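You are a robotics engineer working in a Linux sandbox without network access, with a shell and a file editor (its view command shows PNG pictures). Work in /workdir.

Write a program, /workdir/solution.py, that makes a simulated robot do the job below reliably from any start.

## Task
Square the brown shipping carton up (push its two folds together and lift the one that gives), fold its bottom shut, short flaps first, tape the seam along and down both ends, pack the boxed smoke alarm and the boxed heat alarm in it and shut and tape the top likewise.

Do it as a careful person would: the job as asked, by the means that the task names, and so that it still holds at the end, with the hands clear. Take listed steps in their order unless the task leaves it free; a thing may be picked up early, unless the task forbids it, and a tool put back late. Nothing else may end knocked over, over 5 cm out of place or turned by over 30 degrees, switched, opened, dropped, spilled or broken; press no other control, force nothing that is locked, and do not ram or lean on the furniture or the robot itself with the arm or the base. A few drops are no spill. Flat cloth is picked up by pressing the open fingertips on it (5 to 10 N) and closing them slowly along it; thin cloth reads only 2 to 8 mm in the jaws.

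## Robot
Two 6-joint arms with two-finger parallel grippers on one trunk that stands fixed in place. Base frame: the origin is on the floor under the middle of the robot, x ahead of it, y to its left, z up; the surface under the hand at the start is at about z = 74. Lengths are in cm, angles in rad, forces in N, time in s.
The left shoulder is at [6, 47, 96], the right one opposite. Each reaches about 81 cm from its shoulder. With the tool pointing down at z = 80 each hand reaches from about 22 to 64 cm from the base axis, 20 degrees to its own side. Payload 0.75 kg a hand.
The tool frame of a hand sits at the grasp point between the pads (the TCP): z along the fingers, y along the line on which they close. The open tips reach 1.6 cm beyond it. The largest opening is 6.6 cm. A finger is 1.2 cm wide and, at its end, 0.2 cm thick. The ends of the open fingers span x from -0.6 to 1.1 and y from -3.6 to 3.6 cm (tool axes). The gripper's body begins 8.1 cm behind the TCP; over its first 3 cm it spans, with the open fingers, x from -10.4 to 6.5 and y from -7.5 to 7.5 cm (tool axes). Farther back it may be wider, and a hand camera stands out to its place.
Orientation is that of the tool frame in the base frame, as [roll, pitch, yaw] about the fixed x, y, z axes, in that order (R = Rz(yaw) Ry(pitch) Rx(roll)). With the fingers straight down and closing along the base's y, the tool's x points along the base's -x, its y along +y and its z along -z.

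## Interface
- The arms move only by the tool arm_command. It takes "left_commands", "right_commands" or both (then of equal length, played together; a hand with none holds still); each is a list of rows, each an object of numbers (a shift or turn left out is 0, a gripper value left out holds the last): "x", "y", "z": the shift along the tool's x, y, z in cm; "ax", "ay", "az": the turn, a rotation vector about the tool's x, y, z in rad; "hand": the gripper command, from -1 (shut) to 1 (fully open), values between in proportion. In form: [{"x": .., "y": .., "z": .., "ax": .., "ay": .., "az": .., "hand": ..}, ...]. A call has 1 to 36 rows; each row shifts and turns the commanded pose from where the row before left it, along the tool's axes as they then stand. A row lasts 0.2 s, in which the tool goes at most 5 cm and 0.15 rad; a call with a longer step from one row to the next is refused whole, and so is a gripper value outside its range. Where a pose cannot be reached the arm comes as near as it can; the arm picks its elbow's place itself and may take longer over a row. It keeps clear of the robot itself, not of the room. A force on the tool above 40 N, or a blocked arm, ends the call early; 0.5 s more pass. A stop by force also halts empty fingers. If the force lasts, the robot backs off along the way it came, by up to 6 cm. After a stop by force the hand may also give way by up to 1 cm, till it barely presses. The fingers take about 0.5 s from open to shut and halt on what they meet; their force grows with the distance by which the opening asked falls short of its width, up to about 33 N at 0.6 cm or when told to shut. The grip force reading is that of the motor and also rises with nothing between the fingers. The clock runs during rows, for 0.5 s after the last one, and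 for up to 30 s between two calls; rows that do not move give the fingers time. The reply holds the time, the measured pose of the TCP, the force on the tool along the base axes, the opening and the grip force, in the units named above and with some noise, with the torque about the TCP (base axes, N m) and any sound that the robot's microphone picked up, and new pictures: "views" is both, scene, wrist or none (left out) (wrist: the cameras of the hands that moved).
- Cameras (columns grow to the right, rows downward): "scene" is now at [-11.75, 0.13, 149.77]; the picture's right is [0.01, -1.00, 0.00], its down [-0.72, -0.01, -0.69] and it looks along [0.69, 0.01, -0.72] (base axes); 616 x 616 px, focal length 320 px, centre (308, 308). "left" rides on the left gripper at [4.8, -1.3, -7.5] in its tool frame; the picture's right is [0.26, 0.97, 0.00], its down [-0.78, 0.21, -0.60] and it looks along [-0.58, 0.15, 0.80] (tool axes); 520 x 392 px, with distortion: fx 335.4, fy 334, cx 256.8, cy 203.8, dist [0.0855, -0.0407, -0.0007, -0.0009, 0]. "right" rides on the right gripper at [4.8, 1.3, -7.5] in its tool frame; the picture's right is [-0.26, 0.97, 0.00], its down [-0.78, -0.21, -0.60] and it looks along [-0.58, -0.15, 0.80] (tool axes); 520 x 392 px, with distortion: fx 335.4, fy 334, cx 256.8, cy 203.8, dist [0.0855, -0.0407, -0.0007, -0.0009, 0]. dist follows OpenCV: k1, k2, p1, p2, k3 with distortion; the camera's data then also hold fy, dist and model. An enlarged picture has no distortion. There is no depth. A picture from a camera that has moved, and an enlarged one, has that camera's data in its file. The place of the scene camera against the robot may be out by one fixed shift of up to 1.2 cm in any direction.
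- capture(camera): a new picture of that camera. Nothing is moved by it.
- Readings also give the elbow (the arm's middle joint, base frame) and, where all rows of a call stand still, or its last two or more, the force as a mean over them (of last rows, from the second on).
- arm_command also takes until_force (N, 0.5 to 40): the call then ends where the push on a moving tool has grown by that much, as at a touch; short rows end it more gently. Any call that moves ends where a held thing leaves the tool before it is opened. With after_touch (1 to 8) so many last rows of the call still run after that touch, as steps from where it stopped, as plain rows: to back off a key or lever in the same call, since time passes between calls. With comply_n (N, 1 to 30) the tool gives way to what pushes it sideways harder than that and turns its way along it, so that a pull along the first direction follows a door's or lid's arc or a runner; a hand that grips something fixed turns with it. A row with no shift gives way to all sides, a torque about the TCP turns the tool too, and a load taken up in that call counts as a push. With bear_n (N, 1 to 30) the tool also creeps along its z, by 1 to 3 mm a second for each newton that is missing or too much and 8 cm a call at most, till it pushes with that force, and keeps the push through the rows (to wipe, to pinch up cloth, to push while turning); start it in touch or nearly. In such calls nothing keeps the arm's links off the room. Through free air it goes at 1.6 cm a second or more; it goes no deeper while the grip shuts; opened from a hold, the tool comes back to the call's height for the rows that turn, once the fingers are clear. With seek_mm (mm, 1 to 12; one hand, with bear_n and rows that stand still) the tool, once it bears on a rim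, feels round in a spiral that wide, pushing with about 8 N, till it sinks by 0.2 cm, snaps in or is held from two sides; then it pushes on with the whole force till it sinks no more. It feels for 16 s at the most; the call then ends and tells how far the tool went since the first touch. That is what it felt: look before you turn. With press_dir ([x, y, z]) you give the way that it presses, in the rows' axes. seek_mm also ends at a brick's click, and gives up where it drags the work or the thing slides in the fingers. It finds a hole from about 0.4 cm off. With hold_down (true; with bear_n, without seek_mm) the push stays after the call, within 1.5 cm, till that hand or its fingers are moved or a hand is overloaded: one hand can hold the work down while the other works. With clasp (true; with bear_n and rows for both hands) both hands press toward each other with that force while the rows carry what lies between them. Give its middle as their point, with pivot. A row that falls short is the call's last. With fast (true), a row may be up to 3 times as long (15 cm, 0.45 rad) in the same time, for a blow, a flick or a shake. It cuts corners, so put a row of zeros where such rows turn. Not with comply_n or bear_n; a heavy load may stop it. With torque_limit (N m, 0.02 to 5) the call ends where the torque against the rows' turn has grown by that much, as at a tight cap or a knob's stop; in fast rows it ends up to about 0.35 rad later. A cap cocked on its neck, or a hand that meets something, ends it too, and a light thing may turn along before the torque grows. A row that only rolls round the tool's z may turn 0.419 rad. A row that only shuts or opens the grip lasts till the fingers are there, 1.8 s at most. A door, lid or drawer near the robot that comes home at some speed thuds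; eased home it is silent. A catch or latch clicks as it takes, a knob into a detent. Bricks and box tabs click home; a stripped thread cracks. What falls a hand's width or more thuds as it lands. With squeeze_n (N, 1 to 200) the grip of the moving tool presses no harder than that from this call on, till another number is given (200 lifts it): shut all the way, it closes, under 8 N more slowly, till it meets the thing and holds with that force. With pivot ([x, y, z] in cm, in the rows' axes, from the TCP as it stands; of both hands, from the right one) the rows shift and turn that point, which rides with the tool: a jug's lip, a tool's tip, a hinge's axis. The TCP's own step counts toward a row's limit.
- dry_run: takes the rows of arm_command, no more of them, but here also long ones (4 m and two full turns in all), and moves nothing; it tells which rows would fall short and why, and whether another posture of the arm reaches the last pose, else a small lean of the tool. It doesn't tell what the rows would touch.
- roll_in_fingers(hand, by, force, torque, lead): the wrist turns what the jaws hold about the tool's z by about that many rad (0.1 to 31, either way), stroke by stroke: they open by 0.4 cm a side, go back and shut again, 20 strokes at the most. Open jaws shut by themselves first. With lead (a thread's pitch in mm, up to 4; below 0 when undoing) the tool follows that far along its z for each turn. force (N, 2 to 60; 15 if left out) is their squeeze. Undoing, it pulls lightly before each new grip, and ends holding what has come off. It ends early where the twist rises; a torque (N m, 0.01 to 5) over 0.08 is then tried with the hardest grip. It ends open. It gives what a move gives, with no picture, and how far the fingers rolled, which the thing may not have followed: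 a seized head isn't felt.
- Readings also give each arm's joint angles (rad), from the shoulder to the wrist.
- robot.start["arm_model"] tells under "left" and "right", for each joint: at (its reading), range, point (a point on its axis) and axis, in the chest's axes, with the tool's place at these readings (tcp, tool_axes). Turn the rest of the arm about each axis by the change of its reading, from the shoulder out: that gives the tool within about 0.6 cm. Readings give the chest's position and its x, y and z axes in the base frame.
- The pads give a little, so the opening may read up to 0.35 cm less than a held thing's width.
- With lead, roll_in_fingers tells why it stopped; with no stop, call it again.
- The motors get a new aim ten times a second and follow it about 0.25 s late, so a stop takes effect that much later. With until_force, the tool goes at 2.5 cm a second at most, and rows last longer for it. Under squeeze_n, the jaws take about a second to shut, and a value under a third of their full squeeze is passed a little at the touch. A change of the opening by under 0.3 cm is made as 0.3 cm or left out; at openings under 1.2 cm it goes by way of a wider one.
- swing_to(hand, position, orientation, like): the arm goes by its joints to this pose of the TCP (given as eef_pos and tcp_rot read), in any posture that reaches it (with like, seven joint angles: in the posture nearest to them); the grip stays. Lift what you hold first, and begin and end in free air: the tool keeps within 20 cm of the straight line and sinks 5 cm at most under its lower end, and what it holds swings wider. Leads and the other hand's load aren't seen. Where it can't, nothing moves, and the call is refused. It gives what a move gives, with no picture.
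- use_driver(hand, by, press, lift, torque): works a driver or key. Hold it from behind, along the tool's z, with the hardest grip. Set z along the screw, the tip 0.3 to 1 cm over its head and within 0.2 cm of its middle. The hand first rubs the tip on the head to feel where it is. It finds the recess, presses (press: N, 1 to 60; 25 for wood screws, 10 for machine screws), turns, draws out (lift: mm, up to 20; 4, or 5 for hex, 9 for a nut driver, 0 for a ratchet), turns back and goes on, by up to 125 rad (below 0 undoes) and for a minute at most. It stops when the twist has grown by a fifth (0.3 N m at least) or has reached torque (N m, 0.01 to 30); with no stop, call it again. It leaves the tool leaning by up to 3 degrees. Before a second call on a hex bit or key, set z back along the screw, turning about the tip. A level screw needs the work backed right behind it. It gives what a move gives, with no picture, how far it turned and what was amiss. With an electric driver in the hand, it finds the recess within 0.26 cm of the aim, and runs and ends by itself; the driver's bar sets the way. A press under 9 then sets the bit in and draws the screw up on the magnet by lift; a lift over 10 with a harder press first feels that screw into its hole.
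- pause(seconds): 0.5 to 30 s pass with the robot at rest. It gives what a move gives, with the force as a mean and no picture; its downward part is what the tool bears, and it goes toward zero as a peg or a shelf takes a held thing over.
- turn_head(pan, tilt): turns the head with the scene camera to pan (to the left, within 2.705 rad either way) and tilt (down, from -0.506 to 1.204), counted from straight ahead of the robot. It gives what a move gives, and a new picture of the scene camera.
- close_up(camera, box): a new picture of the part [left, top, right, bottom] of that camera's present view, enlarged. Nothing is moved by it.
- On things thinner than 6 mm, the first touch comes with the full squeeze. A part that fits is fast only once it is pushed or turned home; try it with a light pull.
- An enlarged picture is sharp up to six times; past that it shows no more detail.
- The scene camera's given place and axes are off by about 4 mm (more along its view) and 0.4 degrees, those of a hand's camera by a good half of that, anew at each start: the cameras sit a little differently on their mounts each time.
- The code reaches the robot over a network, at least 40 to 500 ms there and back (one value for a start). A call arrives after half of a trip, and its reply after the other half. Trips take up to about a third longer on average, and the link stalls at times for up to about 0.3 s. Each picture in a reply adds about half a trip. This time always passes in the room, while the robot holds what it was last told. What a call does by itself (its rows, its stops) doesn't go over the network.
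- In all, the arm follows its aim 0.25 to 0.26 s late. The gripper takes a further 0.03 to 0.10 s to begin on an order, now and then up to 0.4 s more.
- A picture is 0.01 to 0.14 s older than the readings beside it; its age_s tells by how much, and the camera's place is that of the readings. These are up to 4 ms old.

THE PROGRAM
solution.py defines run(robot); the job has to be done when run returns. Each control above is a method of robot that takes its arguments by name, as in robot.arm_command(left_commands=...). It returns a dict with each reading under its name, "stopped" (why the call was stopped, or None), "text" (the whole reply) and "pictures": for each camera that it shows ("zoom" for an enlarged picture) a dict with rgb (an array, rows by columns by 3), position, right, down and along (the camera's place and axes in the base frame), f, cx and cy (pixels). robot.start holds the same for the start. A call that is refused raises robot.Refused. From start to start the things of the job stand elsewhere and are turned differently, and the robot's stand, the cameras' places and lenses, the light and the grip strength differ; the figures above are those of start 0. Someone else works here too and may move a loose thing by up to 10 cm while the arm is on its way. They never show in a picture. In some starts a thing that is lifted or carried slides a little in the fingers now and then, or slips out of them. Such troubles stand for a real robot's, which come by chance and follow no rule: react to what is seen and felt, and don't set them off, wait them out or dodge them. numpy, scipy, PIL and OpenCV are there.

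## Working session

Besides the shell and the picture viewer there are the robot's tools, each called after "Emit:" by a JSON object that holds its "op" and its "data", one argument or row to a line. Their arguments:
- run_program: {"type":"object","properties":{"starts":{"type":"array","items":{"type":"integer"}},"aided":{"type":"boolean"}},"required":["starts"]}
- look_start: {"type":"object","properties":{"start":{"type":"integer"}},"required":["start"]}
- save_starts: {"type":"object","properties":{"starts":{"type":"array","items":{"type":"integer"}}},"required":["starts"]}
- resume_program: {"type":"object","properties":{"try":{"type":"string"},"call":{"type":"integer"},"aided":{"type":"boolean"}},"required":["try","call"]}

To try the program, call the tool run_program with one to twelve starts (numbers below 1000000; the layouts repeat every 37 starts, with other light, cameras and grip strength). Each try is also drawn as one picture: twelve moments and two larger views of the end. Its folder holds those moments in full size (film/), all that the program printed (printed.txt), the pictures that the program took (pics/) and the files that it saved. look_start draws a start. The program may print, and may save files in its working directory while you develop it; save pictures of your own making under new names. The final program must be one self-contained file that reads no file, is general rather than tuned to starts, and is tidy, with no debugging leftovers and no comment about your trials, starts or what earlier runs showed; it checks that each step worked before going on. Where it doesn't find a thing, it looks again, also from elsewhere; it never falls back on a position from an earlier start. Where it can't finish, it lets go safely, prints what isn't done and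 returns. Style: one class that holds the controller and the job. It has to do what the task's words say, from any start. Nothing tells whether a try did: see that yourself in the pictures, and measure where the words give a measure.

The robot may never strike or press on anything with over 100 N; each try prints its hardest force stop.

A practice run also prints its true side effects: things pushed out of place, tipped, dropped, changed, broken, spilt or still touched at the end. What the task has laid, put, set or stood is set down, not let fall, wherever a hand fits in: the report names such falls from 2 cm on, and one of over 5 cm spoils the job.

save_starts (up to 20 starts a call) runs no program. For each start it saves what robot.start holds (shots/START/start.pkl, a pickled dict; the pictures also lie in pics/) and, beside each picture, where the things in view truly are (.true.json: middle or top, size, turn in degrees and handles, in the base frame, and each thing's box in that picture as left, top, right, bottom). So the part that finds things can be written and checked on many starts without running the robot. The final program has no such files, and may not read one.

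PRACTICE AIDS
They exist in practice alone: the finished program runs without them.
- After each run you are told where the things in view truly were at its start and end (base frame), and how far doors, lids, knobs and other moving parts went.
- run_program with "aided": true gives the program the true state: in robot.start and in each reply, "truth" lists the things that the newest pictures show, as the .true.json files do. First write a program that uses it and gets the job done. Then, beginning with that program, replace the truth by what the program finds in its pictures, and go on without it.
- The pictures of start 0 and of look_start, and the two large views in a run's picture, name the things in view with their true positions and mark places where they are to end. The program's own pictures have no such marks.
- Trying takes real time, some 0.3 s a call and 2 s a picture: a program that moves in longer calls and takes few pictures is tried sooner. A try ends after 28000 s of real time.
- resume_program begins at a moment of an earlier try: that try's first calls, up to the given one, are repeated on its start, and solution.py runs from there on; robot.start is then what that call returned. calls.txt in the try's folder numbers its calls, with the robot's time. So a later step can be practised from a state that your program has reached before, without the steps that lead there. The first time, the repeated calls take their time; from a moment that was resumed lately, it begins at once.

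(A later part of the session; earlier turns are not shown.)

```bash
cd /workdir && wc -l src/*.py && sed -n 500,830p src/e_job.py
```

```text
  221 src/a_head.py
   40 src/b_things.py
  204 src/b_vision.py
  292 src/c_motion.py
  155 src/d_see.py
  829 src/e_job.py
  122 src/z_dev.py
 1863 total
        if withdrawal:
            self.move(1.5, right=withdrawal)
        self.move(0.7, **{hand: [pressing(82, -6, 4.4, 6), pressing(90, -10, 4.4, 8)]})
        self.move(0.4, **{hand: [pressing(90, -10, jaw, 8) for jaw in (3.4, 2.4, 1.3)]})
        self.note("long shut", carton.local(self.tool_point(hand, TIP)))
        if self.miss(hand)[2] > 1.2:
            raise Trouble("a long flap did not go down")

    def fold_shut(self, end):
        """Leaves the long flaps ajar, as they spring back, with the short ones under them."""
        self.centre(end)
        self.fold_long_flap("left", self.fold_short_flaps(102 if end == "bottom" else 97))
        self.fold_long_flap("right")
        self.lift(12, *SIDE)
        self.go_home(*SIDE)
        bend = self.find_carton(end)
        self.note("folded", bend)
        if bend < 30:
            raise Trouble("the flaps did not stay folded")

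    # ------------------------------------------------------------------------ taping

    @staticmethod
    def gun_aim(place, height=0.0, jaw=0.0, weight=GUN_WEIGHT):
        """The right hand on the handle of the gun, which is that high over the place."""
        return Aim.touching(place.at(*GUN_MIDDLE) + height * UP, place.rot @ GUN_GRASP.rot,
                            (GUN_MIDDLE - GUN_GRASP.pos) @ GUN_GRASP.rot, jaw, weight * UP)

    def within_reach(self, gun):
        """The gun turned about its handle by as little as keeps the arm off its limits and off the robot's body."""
        handle = gun.at(*GUN_GRASP.pos)
        for twist in (0, 6, 12, 18, -6, -12, -18):
            place = Place(handle + rz(twist) @ (gun.origin - handle), gun.yaw + twist)
            aims = [self.gun_aim(place, height) for height in (0, 7, 30)]
            x, y, _ = aims[0].pos - HAND * aims[0].rot[:, 2]
            if joint_margin("right", aims) > 0.12 and (x > WRIST_ROOM[0] or y < WRIST_ROOM[1]):
                return place
        return None

    @staticmethod
    def on_butt(place, side, yaw, angle, pitch, height=0.0, jaw=0.0):
        """The right hand on the end of the handle, which is raised about the gun's tip by that angle."""
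        spot = place.at(GUN_TIP - GUN_SPAN * cos(angle), side * GUN_GRASP.pos[1],
                        GUN_MIDDLE[2] * cos(angle) + GUN_SPAN * sin(angle) + height)
        return Aim(spot, place.rot @ ry(pitch) @ rz(yaw) @ DOWN, jaw, np.r_[GUN_WEIGHT * sin(angle) * UP, 0, 0, 0])

    def relay_gun(self, gun, side):
        """Lifts the gun so that it hangs, turns it, and lays it down in its place; side is -1 if it is upside down."""
        def taking(yaw, pitch, twist):
            return partial(self.on_butt, gun, side, yaw + twist, pitch=pitch)

        def laying(yaw, twist, angle, height=0.0, jaw=0.0):
            home = Place(self.gun_home.origin, self.gun_home.yaw + twist)
            return self.on_butt(home, 1, yaw + 90 - 90 * side, angle, np.interp(angle, [0, 90], [15, -30]), height, jaw)

        def lay_down():
            self.travel(right=laying(yaw, home_twist, 90, 7))
            self.move(1.0, right=laying(yaw, home_twist, 90, 1.5))
            self.touch_down("right")
            self.move(1.5, right=[laying(yaw, home_twist, angle) for angle in range(85, -1, -5)])
            self.release("right", 5.5)
            self.move(2.0, right=laying(yaw, home_twist, 0, 20, 5.5))
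            self.go_home("right")

        def ease(option):
            yaw, pitch, twist, home_twist = option
            up = [taking(yaw, pitch, twist)(0, height=height) for height in (0, 18, 36)]
            down = [laying(yaw, home_twist, angle) for angle in (90, 60, 30, 0)]
            room = min(clearance(outline_at(up[0]), *block) for block in (DECK_BLOCK, ARM_BLOCK))
            margin = min(joint_margin("right", up), joint_margin("right", down), room / 10, 0.3)
            return margin - (abs(pitch) / 3 + abs(twist) + abs(home_twist)) / 200

        yaw, pitch, twist, home_twist = max(product((0, 180), (0, -20, 12, 20), (0, -12, 12), (0, -15, 15)), key=ease)
        self.note("relay", yaw, pitch, twist, home_twist, ease((yaw, pitch, twist, home_twist)), loud=True)
        at = taking(yaw, pitch, twist)
        self.astray.add("tape gun")
        self.travel(right=at(0, height=20, jaw=5.5))
        self.move(right=at(0, height=7, jaw=5.5))
        self.settle("right")
        self.confirm("tape gun")
        self.move(1.0, right=at(0, jaw=5.5))
        self.settle("right")
        self.grip("right", HANDLE, lay_down)
        self.move(1.5, right=at(0, height=34))
        self.note("hanging")
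        lay_down()

    def ready_gun(self):
        """Sees to it that the gun lies the right way up and can be taken; gives its place."""
        for _ in range(3):
            flipped = self.find_fallen("tape gun")
            gun = flipped or self.find_gun()
            if not flipped and self.within_reach(gun):
                return gun
            self.relay_gun(gun, -1 if flipped else 1)
        raise Trouble("the tape gun lies so that it cannot be taken")

    def take_gun(self, gun):
        place = self.within_reach(gun)
        self.astray.add("tape gun")
        hover, grasp = (self.gun_aim(place, height, 5.5, 0) for height in (7, 0))
        self.travel(right=hover.shifted(14 * UP))
        self.move(right=hover)
        self.settle("right")
        self.confirm("tape gun")
        self.move(1.0, right=grasp)
        self.settle("right")
        self.grip("right", HANDLE, self.return_gun)
        self.gun_grasp = GUN_GRASP
        self.move(1.0, right=self.gun_aim(place, 6))
        self.move(right=self.gun_aim(place, 30))

    def return_gun(self):
        """Lowers the gun well away from the other things, if the wrist allows, and carries it low to its place."""
        place = self.within_reach(self.gun_home) or self.gun_home
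        lane = GUN_LANE if joint_margin("right", [self.gun_aim(low, 9) for low in (GUN_LANE, place)]) > 0 else place
        self.travel(right=self.gun_aim(lane, 30))
        self.move(2.5, right=[self.gun_aim(lane, 9), self.gun_aim(place, 9), self.gun_aim(place, 3)])
        self.settle("right")
        self.move(0.5, right=self.gun_aim(place, 0.6 + self.gun_grasp.pos[2] - GUN_GRASP.pos[2]))
        self.touch_down("right")
        self.release("right", 5.5)
        self.move(2.0, right=self.aim["right"].shifted(20 * UP))
        self.go_home("right")
        self.astray.remove("tape gun")

    @property
    def roller(self):
        return (GUN_ROLLER - self.gun_grasp.pos) @ self.gun_grasp.rot

    def rolling(self, along, height, tilt, force=(0, 0), frame=None):
        """The gun upright, tilted forward by `tilt`, its roller at that point of the seam's plane."""
        frame = frame or self.carton
        gun = frame.rot @ rx(-tilt) @ -np.eye(3)[::-1]
        push = frame.rot @ vec(0, *force)
        give = GUN_GIVE * (push @ gun[:, 1]) * gun[:, 1]
        aim = Aim.touching(frame.at(0, along, height) + give, gun @ self.gun_grasp.rot, self.roller, 0, push)
        weight = np.r_[GUN_WEIGHT * UP, np.cross(gun @ (GUN_MIDDLE - self.gun_grasp.pos), GUN_WEIGHT * UP) / 100]
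        return aim._replace(wrench=aim.wrench + weight)

    def measure_gun(self):
        """Holds the gun upright and edge on to the camera, and sees how it sits in the fingers."""
        self.gun_grasp = GUN_GRASP._replace(rot=ry(-GUN_SAG) @ GUN_GRASP.rot)
        self.travel(right=self.rolling(0, 0, 0, frame=Place(vec(38, -40, TABLE + 14), 51)))
        view = self.look(self.aim["right"].pos - 4 * UP, 21)
        self.gun_grasp, share = view.fit_grasp(gun_shape, self.measured("right"), self.gun_grasp)
        self.note("gun held", self.gun_grasp.pos, np.degrees(rotvec(self.gun_grasp.rot @ GUN_GRASP.rot.T)), share)
        sag = np.degrees(np.linalg.norm(rotvec(self.gun_grasp.rot @ GUN_GRASP.rot.T)))
        if share < 0.25 or sag > 13 or np.linalg.norm(self.gun_grasp.pos - GUN_GRASP.pos) > 1.6:
            raise Trouble("the tape gun has slid in the fingers")

    def roll(self, *legs, speed=0.8, limit=2.8):
        """Rolls through the legs; gives how far the roller ends from the last one (along, height)."""
        self.move(speed, right=[self.rolling(*leg) for leg in legs])
        aim = self.aim["right"]
        miss = (self.tool_point("right", self.roller) - aim.pos - aim.rot @ self.roller) @ self.carton.rot
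        self.note("roll", np.round(legs[-1][:3], 1), miss)
        if np.linalg.norm(miss) > limit:
            raise Trouble("the roller left its track")
        return miss[1:]

    def hold_from_side(self):
        def aim(x, y, z, push=0):
            return Aim.touching(self.carton.at(x, y, z), self.carton.rot @ rz(120) @ leaning("right", 40),
                                LOWER_CORNER, 0, -push * UP)

        self.lift(3, "left")
        self.move(left=self.aim["left"].shifted(self.carton.rot @ vec(0, 8, 6)))
        self.travel(left=aim(7, 9, 9))
        self.move(1.5, left=[aim(6, 4, 3), aim(6, 4, 0.6), aim(6, 4, 0.6, 12)])

    def roll_up(self):
        """Sticks the tape low on the first end wall and rolls up over its edge; gives the roller's place there."""
        wall, press = -END - ROLLER, (8, 0)
        start = self.rolling(wall - 3, 3, 0)
        self.travel(right=start.shifted(vec(-3, -10, 0)))
        self.move(2.0, right=[start, self.rolling(wall - 2, TAIL, -5)])
        self.settle("right", limit=4)
        self.heard.clear()
        wall += self.roll((wall, TAIL, -5), (wall, TAIL, -5, press))[0]
        wall += self.roll((wall, TAIL, -5, press), (wall, -1.5, -5, press))[0]
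        for height in np.arange(0, 3.7, 0.4):
            if self.roll((wall, height, -5, press), limit=7)[0] > 2:
                break
        if self.heard[-2:] != ["rip", "rip"]:
            raise Trouble("the tape did not stick to the first end wall")
        self.heard.clear()
        top = ROLLER + 1.5 * BOARD
        top += self.roll((wall + 3.2, height, -5), (wall + 3.2, top, -5, (0, -8)))[1]
        return wall + END + ROLLER, top

    def roll_over(self, edge, top):
        """Rolls on until the roller has dropped over the far edge; gives the wall's place and the roller's lag.

        The tape's pull and the friction of the joints hold it up by that much more than usual.
        """
        levels = [0.0]
        for beyond in (-1.5, *np.arange(-0.7, 3, 0.5)):
            tilt = np.interp(beyond, [-1.5, -0.7], [50, 56])
            ahead, above = self.roll((edge + beyond, top, tilt, (0, -8)), limit=4.5)
            if above < -1.1 or levels[-1] - 0.2 < above < max(levels) - 0.7:
                self.note("far edge")
                return edge + beyond + ahead - 0.75, max(above + 1.5, -0.3)
            levels.append(above)
        raise Trouble("the roller did not get to the end of the seam")

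    def roll_down(self, wall, brink):
        """Rolls down the far wall from the height of its brink, and tilts the gun back until its blade cuts.

        The roller is drawn clear of the edge before it presses, or it would climb back over it.
        """
        press = (-8, 0)
        wall += self.roll((wall + 0.5, brink + 0.4, 58, (0, -8)), (wall, brink - 0.9, 62, (-4, -3)),
                          (wall, brink - 1.8, 65, press))[0]
        if "snap" in self.heard:
            raise Trouble("the tape broke")
        self.heard.clear()
        for low in brink + TAIL - vec(0, 0.8, 1.6):
            miss = self.roll((wall, low, 65, press))
            if "rip" in self.heard:
                break
        else:
            raise Trouble("the tape did not stick to the far end wall")
        wall, low = vec(wall, low) + miss * vec(1, -1)
        self.heard.clear()
        for tilt in (56, *range(48, 20, -4)):
            self.roll((wall, low, tilt, (-5, 0)), limit=4)
            if "snap" in self.heard:
                break
        self.roll((wall + 1, low, tilt), (wall + 3, low, tilt), (wall + 3, 6, 30), speed=1.5)

    def lay_tape(self):
        """Lays one strip. The gun droops in the pads as it tilts, and does so further once the roller hangs free."""
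        self.measure_gun()
        middle, top = self.roll_up()
        top += self.roll((middle - 3, top, -5, (1, -8)))[1]
        self.note("on top")
        self.hold_from_side()
        droop = self.roll((middle + 5, top, 17, (1, -8)), (middle + 9, top, 35, (1, -8)))[1]
        wall, lag = self.roll_over(middle + END, top + droop)
        self.roll_down(wall, top - ROLLER - BOARD + 2 * droop - 1.8 * lag)

    def hold_shut(self):
        """Presses both long flaps down with the open left fingertips, near the end of the seam."""
        def aim(height, push=0.0):
            return Aim.touching(self.carton.at(0, 7.5, 0.6 + height), self.carton.rot @ leaning("left", 35),
                                LOWER_CORNER, OPEN, -push * UP)

        self.travel(left=aim(12))
        self.move(left=aim(7.5))
        self.confirm("carton")
        self.move(1.2, left=[aim(5), aim(2.5, 5), aim(0, 9), aim(0, 12)])
        self.note("held shut", self.carton.local(self.tool_point("left", LOWER_CORNER)))

    def tape(self, end):
        if end not in self.taped:
            self.slide(TAPING, end)
            self.hold_shut()
            gun = self.ready_gun()
            self.find_carton(end)
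            self.take_gun(gun)
            self.lay_tape()
            self.taped.add(end)
            self.lift(5, "left")
            self.go_home("left")
            self.move(right=self.rolling(0, 8, 30))
            self.return_gun()
        if not self.shows_tape(end):
            self.taped.remove(end)
            raise Trouble("the tape has a gap")
        self.tidy_gun()

    def tidy_gun(self):
        """Makes sure that the gun lies as it did at first."""
        for tries_left in (2, 1, 0):
            gun = self.ready_gun()
            if gun.distance(self.gun_home) < 3.5 and abs(wrap(gun.yaw - self.gun_home.yaw)) < 22:
                return
            if tries_left:
                self.take_gun(gun)
                self.return_gun()
        raise Trouble("the tape gun is not back in its place")

    def shows_tape(self, end):
        """Whether tape, more orange than the board beside it, shows all along the seam and down the near end wall."""
        def orange(lanes, y, z):
            return np.median(view.sample(view.tint, np.array([self.carton.at(x, y, z) for x in lanes])) @ vec(0, 1, 1))

        self.find_carton(end)
        view = self.look(self.carton.origin, 18)
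        strip = [(y, 1.5 * BOARD) for y in np.arange(-11, 11.1, 0.5)] + [(END, z) for z in np.arange(-1, -5.1, -0.5)]
        contrast = [orange((-1, 0, 1), *spot) - orange((-7, -6, -5, 5, 6, 7), *spot) for spot in strip]
        self.note("taped", sliding_window_view(contrast, 4).max(axis=1).min())
        return sliding_window_view(contrast, 4).max(axis=1).min() > 0.17

    # ------------------------------------------------------------------------ the job

    def get_ready(self):
        for hand in SIDE:
            self.swing(hand, self.reading(hand).shifted(UP))
        self.go_home(*SIDE)
        self.calibrate()
        self.gun_home = self.find_gun()

    def steps(self):
        return [("getting ready", self.get_ready),
                ("setting the boxes aside", lambda: self.persist(self.park_boxes, tries=6)),
                ("squaring the carton up", lambda: self.persist(self.square_up, tries=8)),
                ("standing the carton bottom up", lambda: self.persist(self.stand_up)),
                ("folding the bottom shut", lambda: self.persist(self.fold_shut, "bottom")),
                ("taping the bottom", lambda: self.persist(self.tape, "bottom", tries=5)),
                ("turning the carton over", lambda: self.persist(self.turn_over)),
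                ("packing the alarms", self.pack),
                ("folding the top shut", lambda: self.persist(self.fold_shut, "top")),
                ("taping the top", lambda: self.persist(self.tape, "top", tries=5))]

    def run(self):
        steps = self.steps()
        for index, (_, step) in enumerate(steps):
            try:
                step()
            except (Trouble, self.robot.Refused) as trouble:
                print(f"Not done, because {trouble}: " + ", ".join(name for name, _ in steps[index:]) + ".")
                with suppress(Trouble, self.robot.Refused):
                    self.clear_hands()
                return


def run(robot):
    CartonPacker(robot).run()
```

```bash
cd /workdir && cat src/a_head.py src/b_things.py src/b_vision.py
```

```text
"""Erects a flat shipping carton, tapes its bottom, packs two boxed alarms and tapes its top.

Lengths are in cm, forces in N and angles in degrees, except for joint angles (rad).
A carton's frame has y along the seam, z up, and its origin in the middle of the
opening that faces up, level with the hinges of the short flaps.
"""
import re
from contextlib import suppress
from functools import cache, partial
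from itertools import cycle, product, takewhile
from typing import NamedTuple, Optional

import cv2
import numpy as np
from numpy.lib.stride_tricks import sliding_window_view
from scipy.optimize import least_squares, minimize
from scipy.spatial.transform import Rotation

SIDE = {"left": 1, "right": -1}
OTHER = {"left": "right", "right": "left"}
UP = np.array([0.0, 0.0, 1.0])
DOWN = np.diag([-1.0, 1.0, -1.0])  # fingers down, closing along y


class Trouble(Exception):
    """A step of the job did not work."""


def vec(*values):
    return np.array(values, float)


def unit(v):
    return v / np.linalg.norm(v)


def turn(rotvec):
    return Rotation.from_rotvec(rotvec).as_matrix()


def rotvec(rot):
    return Rotation.from_matrix(rot).as_rotvec()


def rx(angle):
    return turn([np.radians(angle), 0, 0])


def ry(angle):
    return turn([0, np.radians(angle), 0])


def rz(angle):
    return turn([0, 0, np.radians(angle)])


def sin(angle):
    return np.sin(np.radians(angle))


def cos(angle):
    return np.cos(np.radians(angle))


def wrap(angle, period=360):
    return (angle + period / 2) % period - period / 2


class Place(NamedTuple):
    """An upright frame."""
    origin: np.ndarray
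    yaw: float

    @property
    def rot(self):
        return rz(self.yaw)

    def at(self, x, y, z):
        return self.origin + self.rot @ vec(x, y, z)

    def local(self, point):
        return (point - self.origin) @ self.rot

    def raised(self, height):
        return Place(self.origin + height * UP, self.yaw)

    def level(self, z):
        return self.raised(z - self.origin[2])

    def toward(self, other, share):
        return Place(self.origin + share * (other.origin - self.origin),
                     self.yaw + share * (other.yaw - self.yaw))

    def distance(self, other):
        return np.linalg.norm((other.origin - self.origin)[:2])


class Frame(NamedTuple):
    """The frame of a thing that need not be upright."""
    origin: np.ndarray
    rot: np.ndarray

    @classmethod
    def held(cls, pose, grasp):
        """From the pose of the tool, and from its pose in the thing's frame."""
        rot = pose.rot @ grasp.rot.T
        return cls(pose.pos - rot @ grasp.pos, rot)

    def local(self, point):
        return (point - self.origin) @ self.rot


# ---------------------------------------------------------------------------- the arms

SHOULDER = {"left": vec(6, 47, 96), "right": vec(6, -47, 96)}
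JOINT_SIGN = {"left": vec(-1, 1, 1, -1, 1, -1), "right": np.ones(6)}
JOINT_LOW = vec(-3.054, -1.815, 0.035, -3.054, 0.1, -3.054)  # the wrist bends one way only
JOINT_HIGH = vec(3.054, 1.221, 3.106, 3.054, 2.199, 3.054)
UPPER_ARM, FOREARM, HAND = vec(5.96, 0, 30), 30.0, 19.98
STIFFNESS = vec(74, 270, 280, 74, 160, 11)  # N m / rad
FRICTION = vec(2.8, 0.6, 7.1, 3.8, 4.5, 2.6) / 1000  # rad by which a moving joint trails
SHOULDER_FRICTION = 0.029  # more of it, per metre that the hand reaches out
SAG = 9.2  # weight of the hand that the controller does not make up for
OPEN = 6.6


def forward(hand, q):
    """TCP position, tool axes and Jacobian (m, rad) at the joint angles q."""
    upper = turn([0, 0, q[0]]) @ turn([0, q[1], 0])
    lower = upper @ turn([0, q[2], 0])
    rolled = lower @ turn([0, 0, q[3]])
    rot = rolled @ turn([0, q[4], 0]) @ turn([0, 0, q[5]])
    elbow = SHOULDER[hand] + upper @ UPPER_ARM
    wrist = elbow + FOREARM * lower[:, 2]
    tcp = wrist + HAND * rot[:, 2]
    axes = np.array([UP, upper[:, 1], upper[:, 1], lower[:, 2], rolled[:, 1], rot[:, 2]])
    pivots = np.array([SHOULDER[hand]] * 2 + [elbow] + [wrist] * 3)
    return tcp, rot, np.vstack([np.cross(axes, tcp - pivots).T / 100, axes.T])


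def inverse(hand, pos, rot):
    """Joint angles for a pose; out of reach, the arm is stretched toward it."""
    wrist = pos - HAND * rot[:, 2] - SHOULDER[hand]
    upper, offset = np.linalg.norm(UPPER_ARM), np.arctan2(UPPER_ARM[0], UPPER_ARM[2])
    bend = np.arccos(np.clip((wrist @ wrist - upper ** 2 - FOREARM ** 2) / (2 * upper * FOREARM), -1, 1))
    waist = np.arctan2(wrist[1], wrist[0])
    shoulder = (np.arctan2(np.hypot(*wrist[:2]), wrist[2]) - offset
                - np.arctan2(FOREARM * np.sin(bend), upper + FOREARM * np.cos(bend)))
    rest = (turn([0, 0, waist]) @ turn([0, shoulder + bend + offset, 0])).T @ rot
    return vec(waist, shoulder, bend + offset, np.arctan2(rest[1, 2], rest[0, 2]),
               np.arccos(np.clip(rest[2, 2], -1, 1)), np.arctan2(rest[2, 1], -rest[2, 0]))


class Aim(NamedTuple):
    """A pose of the TCP, the opening, and the force and torque (N m) to exert there."""
    pos: np.ndarray
    rot: np.ndarray
    jaw: Optional[float] = None
    wrench: np.ndarray = np.zeros(6)

    @classmethod
    def touching(cls, point, rot, tip, jaw=None, force=(0, 0, 0)):
        """Puts the tool's point `tip` at `point` and pushes there with `force`."""
        lever = rot @ tip
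        return cls(point - lever, rot, jaw, np.r_[force, np.cross(lever, force) / 100])

    def shifted(self, shift):
        return self._replace(pos=self.pos + shift)

    def slack(self):
        return self._replace(wrench=np.zeros(6))

    def toward(self, other, share):
        return Aim(self.pos + share * (other.pos - self.pos),
                   self.rot @ turn(share * rotvec(self.rot.T @ other.rot)), other.jaw,
                   self.wrench + share * (other.wrench - self.wrench))

    def steps_to(self, other, shift, angle):
        """How many rows it takes to the other aim, with the push changing gently, too."""
        return max(1, int(np.ceil(max(np.linalg.norm(other.pos - self.pos) / shift,
                                      np.linalg.norm(rotvec(self.rot.T @ other.rot)) / angle,
                                      np.linalg.norm((other.wrench - self.wrench)[:3]) / 4))))


def offset_pose(hand, pose, offset):
    """Where the tool is if the joints stand that far from those of the pose."""
    return Aim(*forward(hand, inverse(hand, pose.pos, pose.rot) + offset)[:2])


def joint_margin(hand, aims):
    """How far (rad) the arm keeps from its limits and from being stretched along these aims."""
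    q = np.array([inverse(hand, aim.pos, aim.rot) for aim in aims])
    if len(q) > 1 and np.abs(np.diff(q, axis=0)).max() > np.pi:
        return -1.0
    return min((q - JOINT_LOW).min(), (JOINT_HIGH - q).min(), q[:, 2].min() - 0.3)


@cache
def hand_outline(jaw):
    """Points on the outside of the gripper, in its tool frame."""
    points = []
    for share in np.linspace(0, 1, 5):
        half, thick, z = 0.6 + 2.3 * share, 0.2 + 2.5 * share, 1.6 - 6.2 * share
        points += [(x * half, y * (jaw / 2 + t), z) for x in (-1, 1) for y in (-1, 1) for t in (0, thick)]
    for xs, ys, zs in (((-2, 2), (-7.5, -4, 0, 4, 7.5), (-7.3, -9.8)), ((2, 6.3), (-2.5, 2.5), (-6.8, -9)),
                       ((-11.5, -8, -4), (-2.7, 2.7), (-9.7, -13.8)), ((-4, 3), (-3.5, 3.5), (-16, -23))):
        points += [(x, y, z) for x in xs for y in ys for z in zs]
    return np.array(points, float)


def outline_at(aim, jaw=OPEN):
    return aim.pos + hand_outline(jaw) @ aim.rot.T


def leaning(hand, lean, roll=0, forward_lean=0):
    """Tool axes that lean toward the hand's own side; at roll 0 they close along x, camera below."""
    side = SIDE[hand]
    return ry(forward_lean) @ rx(-side * lean) @ rz(-side * (90 + roll)) @ DOWN


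HOME = {hand: Aim(vec(30, side * 40, 112), leaning(hand, 20, -60)) for hand, side in SIDE.items()}

# ---------------------------------------------------------------------------- the things

TABLE, DECK, DECK_EDGE = 74.0, 83.3, 18.3  # the deck is the plate that carries the arms
DECK_BLOCK = Place(vec(DECK_EDGE - 25, 0, TABLE), 0), vec(50, 140, DECK - TABLE)
ARM_BLOCK = Place(SHOULDER["right"], 0).level(DECK), vec(15, 15, 20)  # the foot of the right arm
WRIST_ROOM = 21.2, -64.5  # a low right wrist is clear of the robot's body beyond this x, or beyond this y
BOARD = 0.35
LENGTH, WIDTH, HEIGHT, FLAP = 24.0, 17.0, 12.6, 8.6  # of the carton, inside
END, FLANK = LENGTH / 2 + BOARD, WIDTH / 2 + BOARD  # outer faces, from its middle
FLAT = LENGTH + WIDTH
TUBE = HEIGHT + 2 * FLAP - 0.2
AJAR = 11  # the angle to which the short walls spring back once the flat carton has been broken open
HINGES = {"bottom": TABLE + 20.85, "top": TABLE + 12.43}  # of the short flaps, with that end up
CLASPS = {"bottom": (TABLE + TUBE / 2, 0, OPEN), "top": (TABLE + 9.3, -90, 4.4)}  # z, pitch and opening of the hands
WORK, TAPING = Place(vec(37.5, -5, TABLE), 0), Place(vec(37.5, -14.5, TABLE), 49)  # where both arms get at it
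BOX, BAND = vec(10.4, 5.2, 10.4), 2.2  # the narrow faces are coloured, and a band at the top of the broad ones
SLOTS = vec(-6, -3, DECK), vec(7, -3, DECK)  # where the boxes wait
TIPPING = (3.4, 2.6), (2.5, 6.5), (1.5, 9.7), (1.5, 8.5), (-1, 8.3)  # the way of the fingers that stand a fallen box up
BOX_WEIGHT, GUN_WEIGHT = 1.7, 4.0
BOXES = {"smoke alarm": "red", "heat alarm": "blue"}

# The gun's frame: x from the handle to the roller, z along the roller; it travels toward -y.
GUN_MIDDLE, GUN_ROLLER = vec(0, 0, 2.9), vec(14.3, -5.15, 2.95)
ROLLER, TAIL = 1.05, -4.7  # its radius, and its height at the ends of a strip
HANDLE = 2.2  # as the jaws read it
GUN_TIP, GUN_SPAN = 15.3, 28.3  # its x, and its distance from where the end of the handle is gripped
GUN_GIVE = 0.2  # cm by which the roller yields to each newton, unseen by the joints
GUN_GRASP = Aim(vec(-4.2, -1.69, 2.7), ry(-45) @ DOWN @ rz(180))
GUN_LANE = Place(vec(42, -43, TABLE), 22)  # free table beside the carton, where the gun can do no harm if it falls
GUN_SAG = 8  # by which it turns in the pads, until its handle lies against the palm

TIP = vec(0, 0, 1.6)
UPPER_CORNER, LOWER_CORNER = vec(-0.6, 0, 1.6), vec(0.6, 0, 1.6)  # of a leaning hand's tips


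def clearance(points, place, size):
    """Distance of points from a cuboid that stands on `place`."""
    outside = np.abs(place.local(points) - size[2] / 2 * UP) - size / 2
    return (np.linalg.norm(np.maximum(outside, 0), axis=1) + np.minimum(outside.max(axis=1), 0)).min()


# ---------------------------------------------------------------------------- seeing
# A shape is a function of the camera's place in the thing's own frame. It gives, for each
# colour, the convex solids of that colour as sets of points.

def cuboid(xs, ys, zs):
    return np.array(list(product(xs, ys, zs)), float)


SHUT_FINGERS = np.vstack([cuboid((-0.35, 0.35), (-0.1, 0.1), [1.6]), cuboid((-1.5, 1.5), (-1.35, 1.35), [-1.5])])

BOX_SPOTS = np.vstack([cuboid(range(-14, 18, 2), range(-24, 24, 2), [DECK]),
                       cuboid(range(20, 72, 2), range(-44, 42, 2), [TABLE])])
GUN_SPOTS = cuboid(range(20, 64, 2), range(-80, -20, 2), [TABLE])

HAND_VIEW = [0, 0, 520, 392]  # all of a hand camera's picture
SEEN_TIP = vec(0, 0, 1.25)  # where a picture shows them to end
CAMERA_PLAY = vec(0.8, 0.8, 0.8, 0.006, 0.006, 0.006)  # how far the camera may be off (cm, rad) ...
JOINT_PLAY = np.radians([0.5, 0.3, 0.4, 2, 2, 2])  # ... and the joints
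# Where the fingertips are shown: x, distance to either side, z, lean and forward lean.
POSTURES = ((28, 30, 102, 0, 10), (26, 14, 94, 0, 25), (34, 12, 96, 0, 15), (36, 6, 92, 45, -5),
            (38, 8, 94, 50, -15), (26, 6, 98, 60, 20), (26, 26, 102, 60, 25), (38, 28, 92, 40, 35),
            (36, 30, 94, 35, -20), (26, 30, 102, 25, -10))


def box_shape(colour, band):
    x, y, z = BOX / vec(2, 2, 1)

    def shape(eye):
        sides = [cuboid([end], (-y, y), (0, z)) for end in (-x, x) if eye[0] / end > 1]
        return {colour: [cuboid((-x, x), (-y, y), (z - band, z))] + sides}
    return shape


def fallen_box_shape(colour):
    """A box on one of its broad faces, its top toward y."""
    x, z, y = BOX / vec(2, 1, 2)

    def shape(eye):
        sides = [cuboid([end], (-y, y), (0, z)) for end in (-x, x) if eye[0] / end > 1]
        sides += [cuboid((-x, x), [end], (0, z)) for end in (-y, y) if eye[1] / end > 1]
        return {colour: [cuboid((-x, x), (y - BAND, y), [z])] + sides, "white": [cuboid((-x, x), (-y, y - BAND), [z])]}
    return shape


def cylinder(x, y, radius, zs):
    return np.array([(x + radius * cos(a), y + radius * sin(a), z) for z in zs for a in range(0, 360, 15)])


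def gun_shape(eye):
    handle = np.array([(x, -1.69 + 1.2 * cos(a), 2.9 + 1.8 * sin(a))
                       for x in (-15.35, -2.2) for a in range(0, 360, 30)])
    roll, roller = cylinder(3.8, 0.92, 5.35, (0.55, 5.35)), cylinder(*GUN_ROLLER[:2], 1.1, (0.55, 5.35))
    if abs(unit(eye)[2]) < 0.3:  # edge on
        return {"handle": [handle], "tape": [np.vstack([roll, roller])]}
    return {"handle": [handle], "roll": [roll]}


def flipped_gun_shape(eye):
    """The gun upside down, with its side plate over the roll."""
    shape = {colour: [solid * vec(1, -1, -1) + 2 * GUN_MIDDLE for solid in solids]
             for colour, solids in gun_shape(UP).items()}
    return {**shape, "white": [np.array([(14, 5, 5.7), (6.2, -2.4, 5.7), (-3.5, -1.8, 5.7), (-3.5, 3.6, 5.7)])]}


def tube_shape(eye, angle):
    """The carton lying on a long wall, its short walls at that angle; flat, it has its middle at the origin."""
    angle = np.clip(angle, 0, 135)
    wall, out = WIDTH * vec(cos(angle), sin(angle)), BOARD * vec(-sin(angle), cos(angle))
    left, right, lift = vec(0, BOARD), vec(LENGTH, BOARD), vec(0, BOARD)
    section = [left - lift, right - lift, right - out, right + wall - out,
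               right + wall + lift, left + wall + lift, left + wall + out, left + out]
    return {"card": [np.array([(x, FLAT / 2 - across, z) for across, z in section for x in (-TUBE / 2, TUBE / 2)])]}


def carton_shape(eye, bend, hinges):
    """The standing carton, its upper long flaps bent inward by that angle."""
    bend = np.clip(bend, -25, 90)
    rim = FLANK - FLAP * sin(bend)
    return {"card": [np.vstack([cuboid((-FLANK, FLANK), (-END, END), (TABLE - hinges, 1.2 * BOARD)),
                                cuboid((-rim, rim), (BOARD - END, END - BOARD), [BOARD + FLAP * cos(bend)])])]}


def tints(rgb):
    """Brightness, redness and yellowness of each pixel; shadows change only the first."""
    red, green, blue = cv2.split(np.log(cv2.GaussianBlur(rgb.astype(np.float32), (0, 0), 0.9) + 4))
    return np.dstack([np.maximum(red, blue), red - green, green - blue])


class View:
    """A picture from a camera whose place and axes are put right by `correction`."""

    def __init__(self, picture, correction, table_tint=np.zeros(3)):
        self.picture, self.tint = picture, tints(picture["rgb"]) - table_tint.astype(np.float32)
        self.correct(correction)
        light, red, yellow = cv2.split(self.tint)
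        grey = np.clip(-5 * (red + yellow + 0.1), 0, 1) * (red > -0.35)
        doubt = 1 - grey * np.clip(0.1 - light, 0.6, 0.9)  # grey may be the robot, in front of the thing
        deck = self.mask([cuboid((0, DECK_EDGE), (-70, 70), [DECK])], 0, light.shape[::-1])
        glare = np.where(yellow < -0.12, np.interp(light, [-1.2, -0.3, 0.2], [-1, 0, 0.2]), -1)

        def evidence(excess):
            excess = np.clip(excess, -1, 1)
            return np.where(excess < 0, excess * doubt, excess)

        is_red, is_tape = (red - 0.6 * yellow - 0.3) / 0.15, np.minimum(yellow - 0.22, red - 0.15) / 0.06
        is_card = np.minimum((red + 0.6 * yellow - 0.06) / 0.03, -is_red)
        self.evidence = {"card": np.where(deck, -0.1, evidence(is_card)),
                         "red": np.maximum(evidence(is_red), glare),
                         "blue": np.maximum(evidence((-red - 0.38) / 0.1), glare),
                         "white": np.minimum(2 * grey - 1, np.clip(5 * (light + 0.6), -1, 1)),
                         "handle": evidence(is_red),
                         "tape": evidence(is_tape),
                         "roll": evidence(np.maximum(is_red, is_tape)),
                         "dark": np.clip(np.minimum(-5 * (light + 0.95), 8 * (red + 0.4)), -1, 1)}

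    def correct(self, correction):
        self.position = self.picture["position"] + correction[:3]
        self.axes = turn(correction[3:]) @ np.array([self.picture[axis] for axis in ("right", "down", "along")])

    def pixels(self, points):
        seen = (points - self.position) @ self.axes.T
        return self.picture["f"] * seen[..., :2] / seen[..., 2:] + vec(self.picture["cx"], self.picture["cy"])

    def scale(self, point):
        """Pixels to the centimetre at that point."""
        return self.picture["f"] / ((point - self.position) @ self.axes[2])

    def sample(self, layer, points):
        columns, rows = np.clip(self.pixels(points), 0, vec(*layer.shape[1::-1]) - 1).astype(int).T
        return layer[rows, columns]

    def mask(self, solids, corner, size):
        mask = np.zeros(size[::-1], np.uint8)
        for solid in solids:
            pixels = np.clip(self.pixels(solid) - corner - 0.5, -1e4, 1e4)
            outline = cv2.convexHull(np.round(16 * pixels).astype(np.int32))
            cv2.fillConvexPoly(mask, outline, 1, shift=4)
        return mask

    def cover(self, shape, place, *form):
        """The evidence within a shape's outline, roughly in square centimetres and as a share of it."""
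        total, area, rot = 0.0, 1.0, place.rot
        for colour, solids in shape(place.local(self.position), *form).items():
            layer, solids = self.evidence[colour], [place.origin + solid @ rot.T for solid in solids]
            pixels = self.pixels(np.vstack(solids))
            low = np.clip(pixels.min(axis=0).astype(int) - 1, 0, np.array(layer.shape[::-1]) - 1)
            high = np.clip(pixels.max(axis=0).astype(int) + 2, low + 1, layer.shape[::-1])
            mask = self.mask(solids, low, high - low)
            total += float((layer[low[1]:high[1], low[0]:high[0]] * mask).sum())
            area += cv2.countNonZero(mask)
        return total * ((self.position[2] - TABLE) / self.picture["f"]) ** 2, total / area

    def climb(self, shape, posed, count):
        """The values near zero at which `posed` puts the shape over the most evidence."""
        values = np.zeros(count)
        for size in (2, -0.6, 0.3):
            simplex = values + size * np.eye(count + 1, count, -1)
            values = minimize(lambda values: -self.cover(shape, *posed(values))[0], values, method="Nelder-Mead",
                              options={"initial_simplex": simplex, "xatol": 0.03, "fatol": 0.3}).x
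        return values

    def fit(self, shape, guess, *form):
        """The best place near the guess and the best form, and their share of evidence."""
        def posed(values):
            return (Place(guess.at(*values[:2], 0), guess.yaw + 4 * values[2]), *(form + 4 * values[3:]))

        best = posed(self.climb(shape, posed, 3 + len(form)))
        return (*best, self.cover(shape, *best)[1])

    def fit_grasp(self, shape, pose, grasp):
        """How a thing sits between pads that close along its y, and the share of evidence."""
        def slid(values):
            return Aim(grasp.pos + vec(values[0], 0, values[1]), ry(3 * values[2]) @ grasp.rot)

        best = slid(self.climb(shape, lambda values: [Frame.held(pose, slid(values))], 3))
        return best, self.cover(shape, Frame.held(pose, best))[1]

    def search(self, shape, spots, yaws, forms):
        """The likeliest place and form of a shape whose first solid is over one of the spots."""
        guesses = []
        for form in forms:
            colour, solids = next(iter(shape(UP, *form).items()))
            middle = solids[0].mean(axis=0)
            layer = cv2.dilate(self.evidence[colour], np.ones((5, 5)))
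            guesses += [(Place(spot - rz(yaw) @ (middle * vec(1, 1, 0)), yaw), *form) for yaw in yaws
                        for spot in spots[self.sample(layer, spots + middle[2] * UP) > 0.5]]
        guesses = sorted(guesses, key=lambda guess: -self.cover(shape, *guess)[0])[:5]
        fits = [self.fit(shape, *guess)[:-1] for guess in guesses]
        return max(fits, key=lambda fit: self.cover(shape, *fit)[0], default=None)

    def fingertips(self, pose):
        """The pixel at which the tips of a hand's shut fingers are seen, and how clearly."""
        tip = pose.pos + pose.rot @ TIP
        radius, reach = (int(size * self.scale(tip)) for size in (1.6, 3.5))
        corner = self.pixels(tip).astype(int) - radius
        disc = cv2.circle(np.zeros((2 * radius + 1,) * 2, np.float32), (radius, radius), radius, 1, -1)
        fingers = self.mask([pose.pos + SHUT_FINGERS @ pose.rot.T], corner, disc.shape)
        template = disc * (fingers - fingers[disc > 0].mean()).astype(np.float32)
        window = cv2.getRectSubPix(self.evidence["dark"], (2 * (radius + reach) + 1,) * 2,
                                   tuple(map(float, corner + radius)))
        _, match, _, found = cv2.minMaxLoc(cv2.matchTemplate(window, template, cv2.TM_CCORR))
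        return self.pixels(tip) + found - reach, match / np.abs(template).sum()
```

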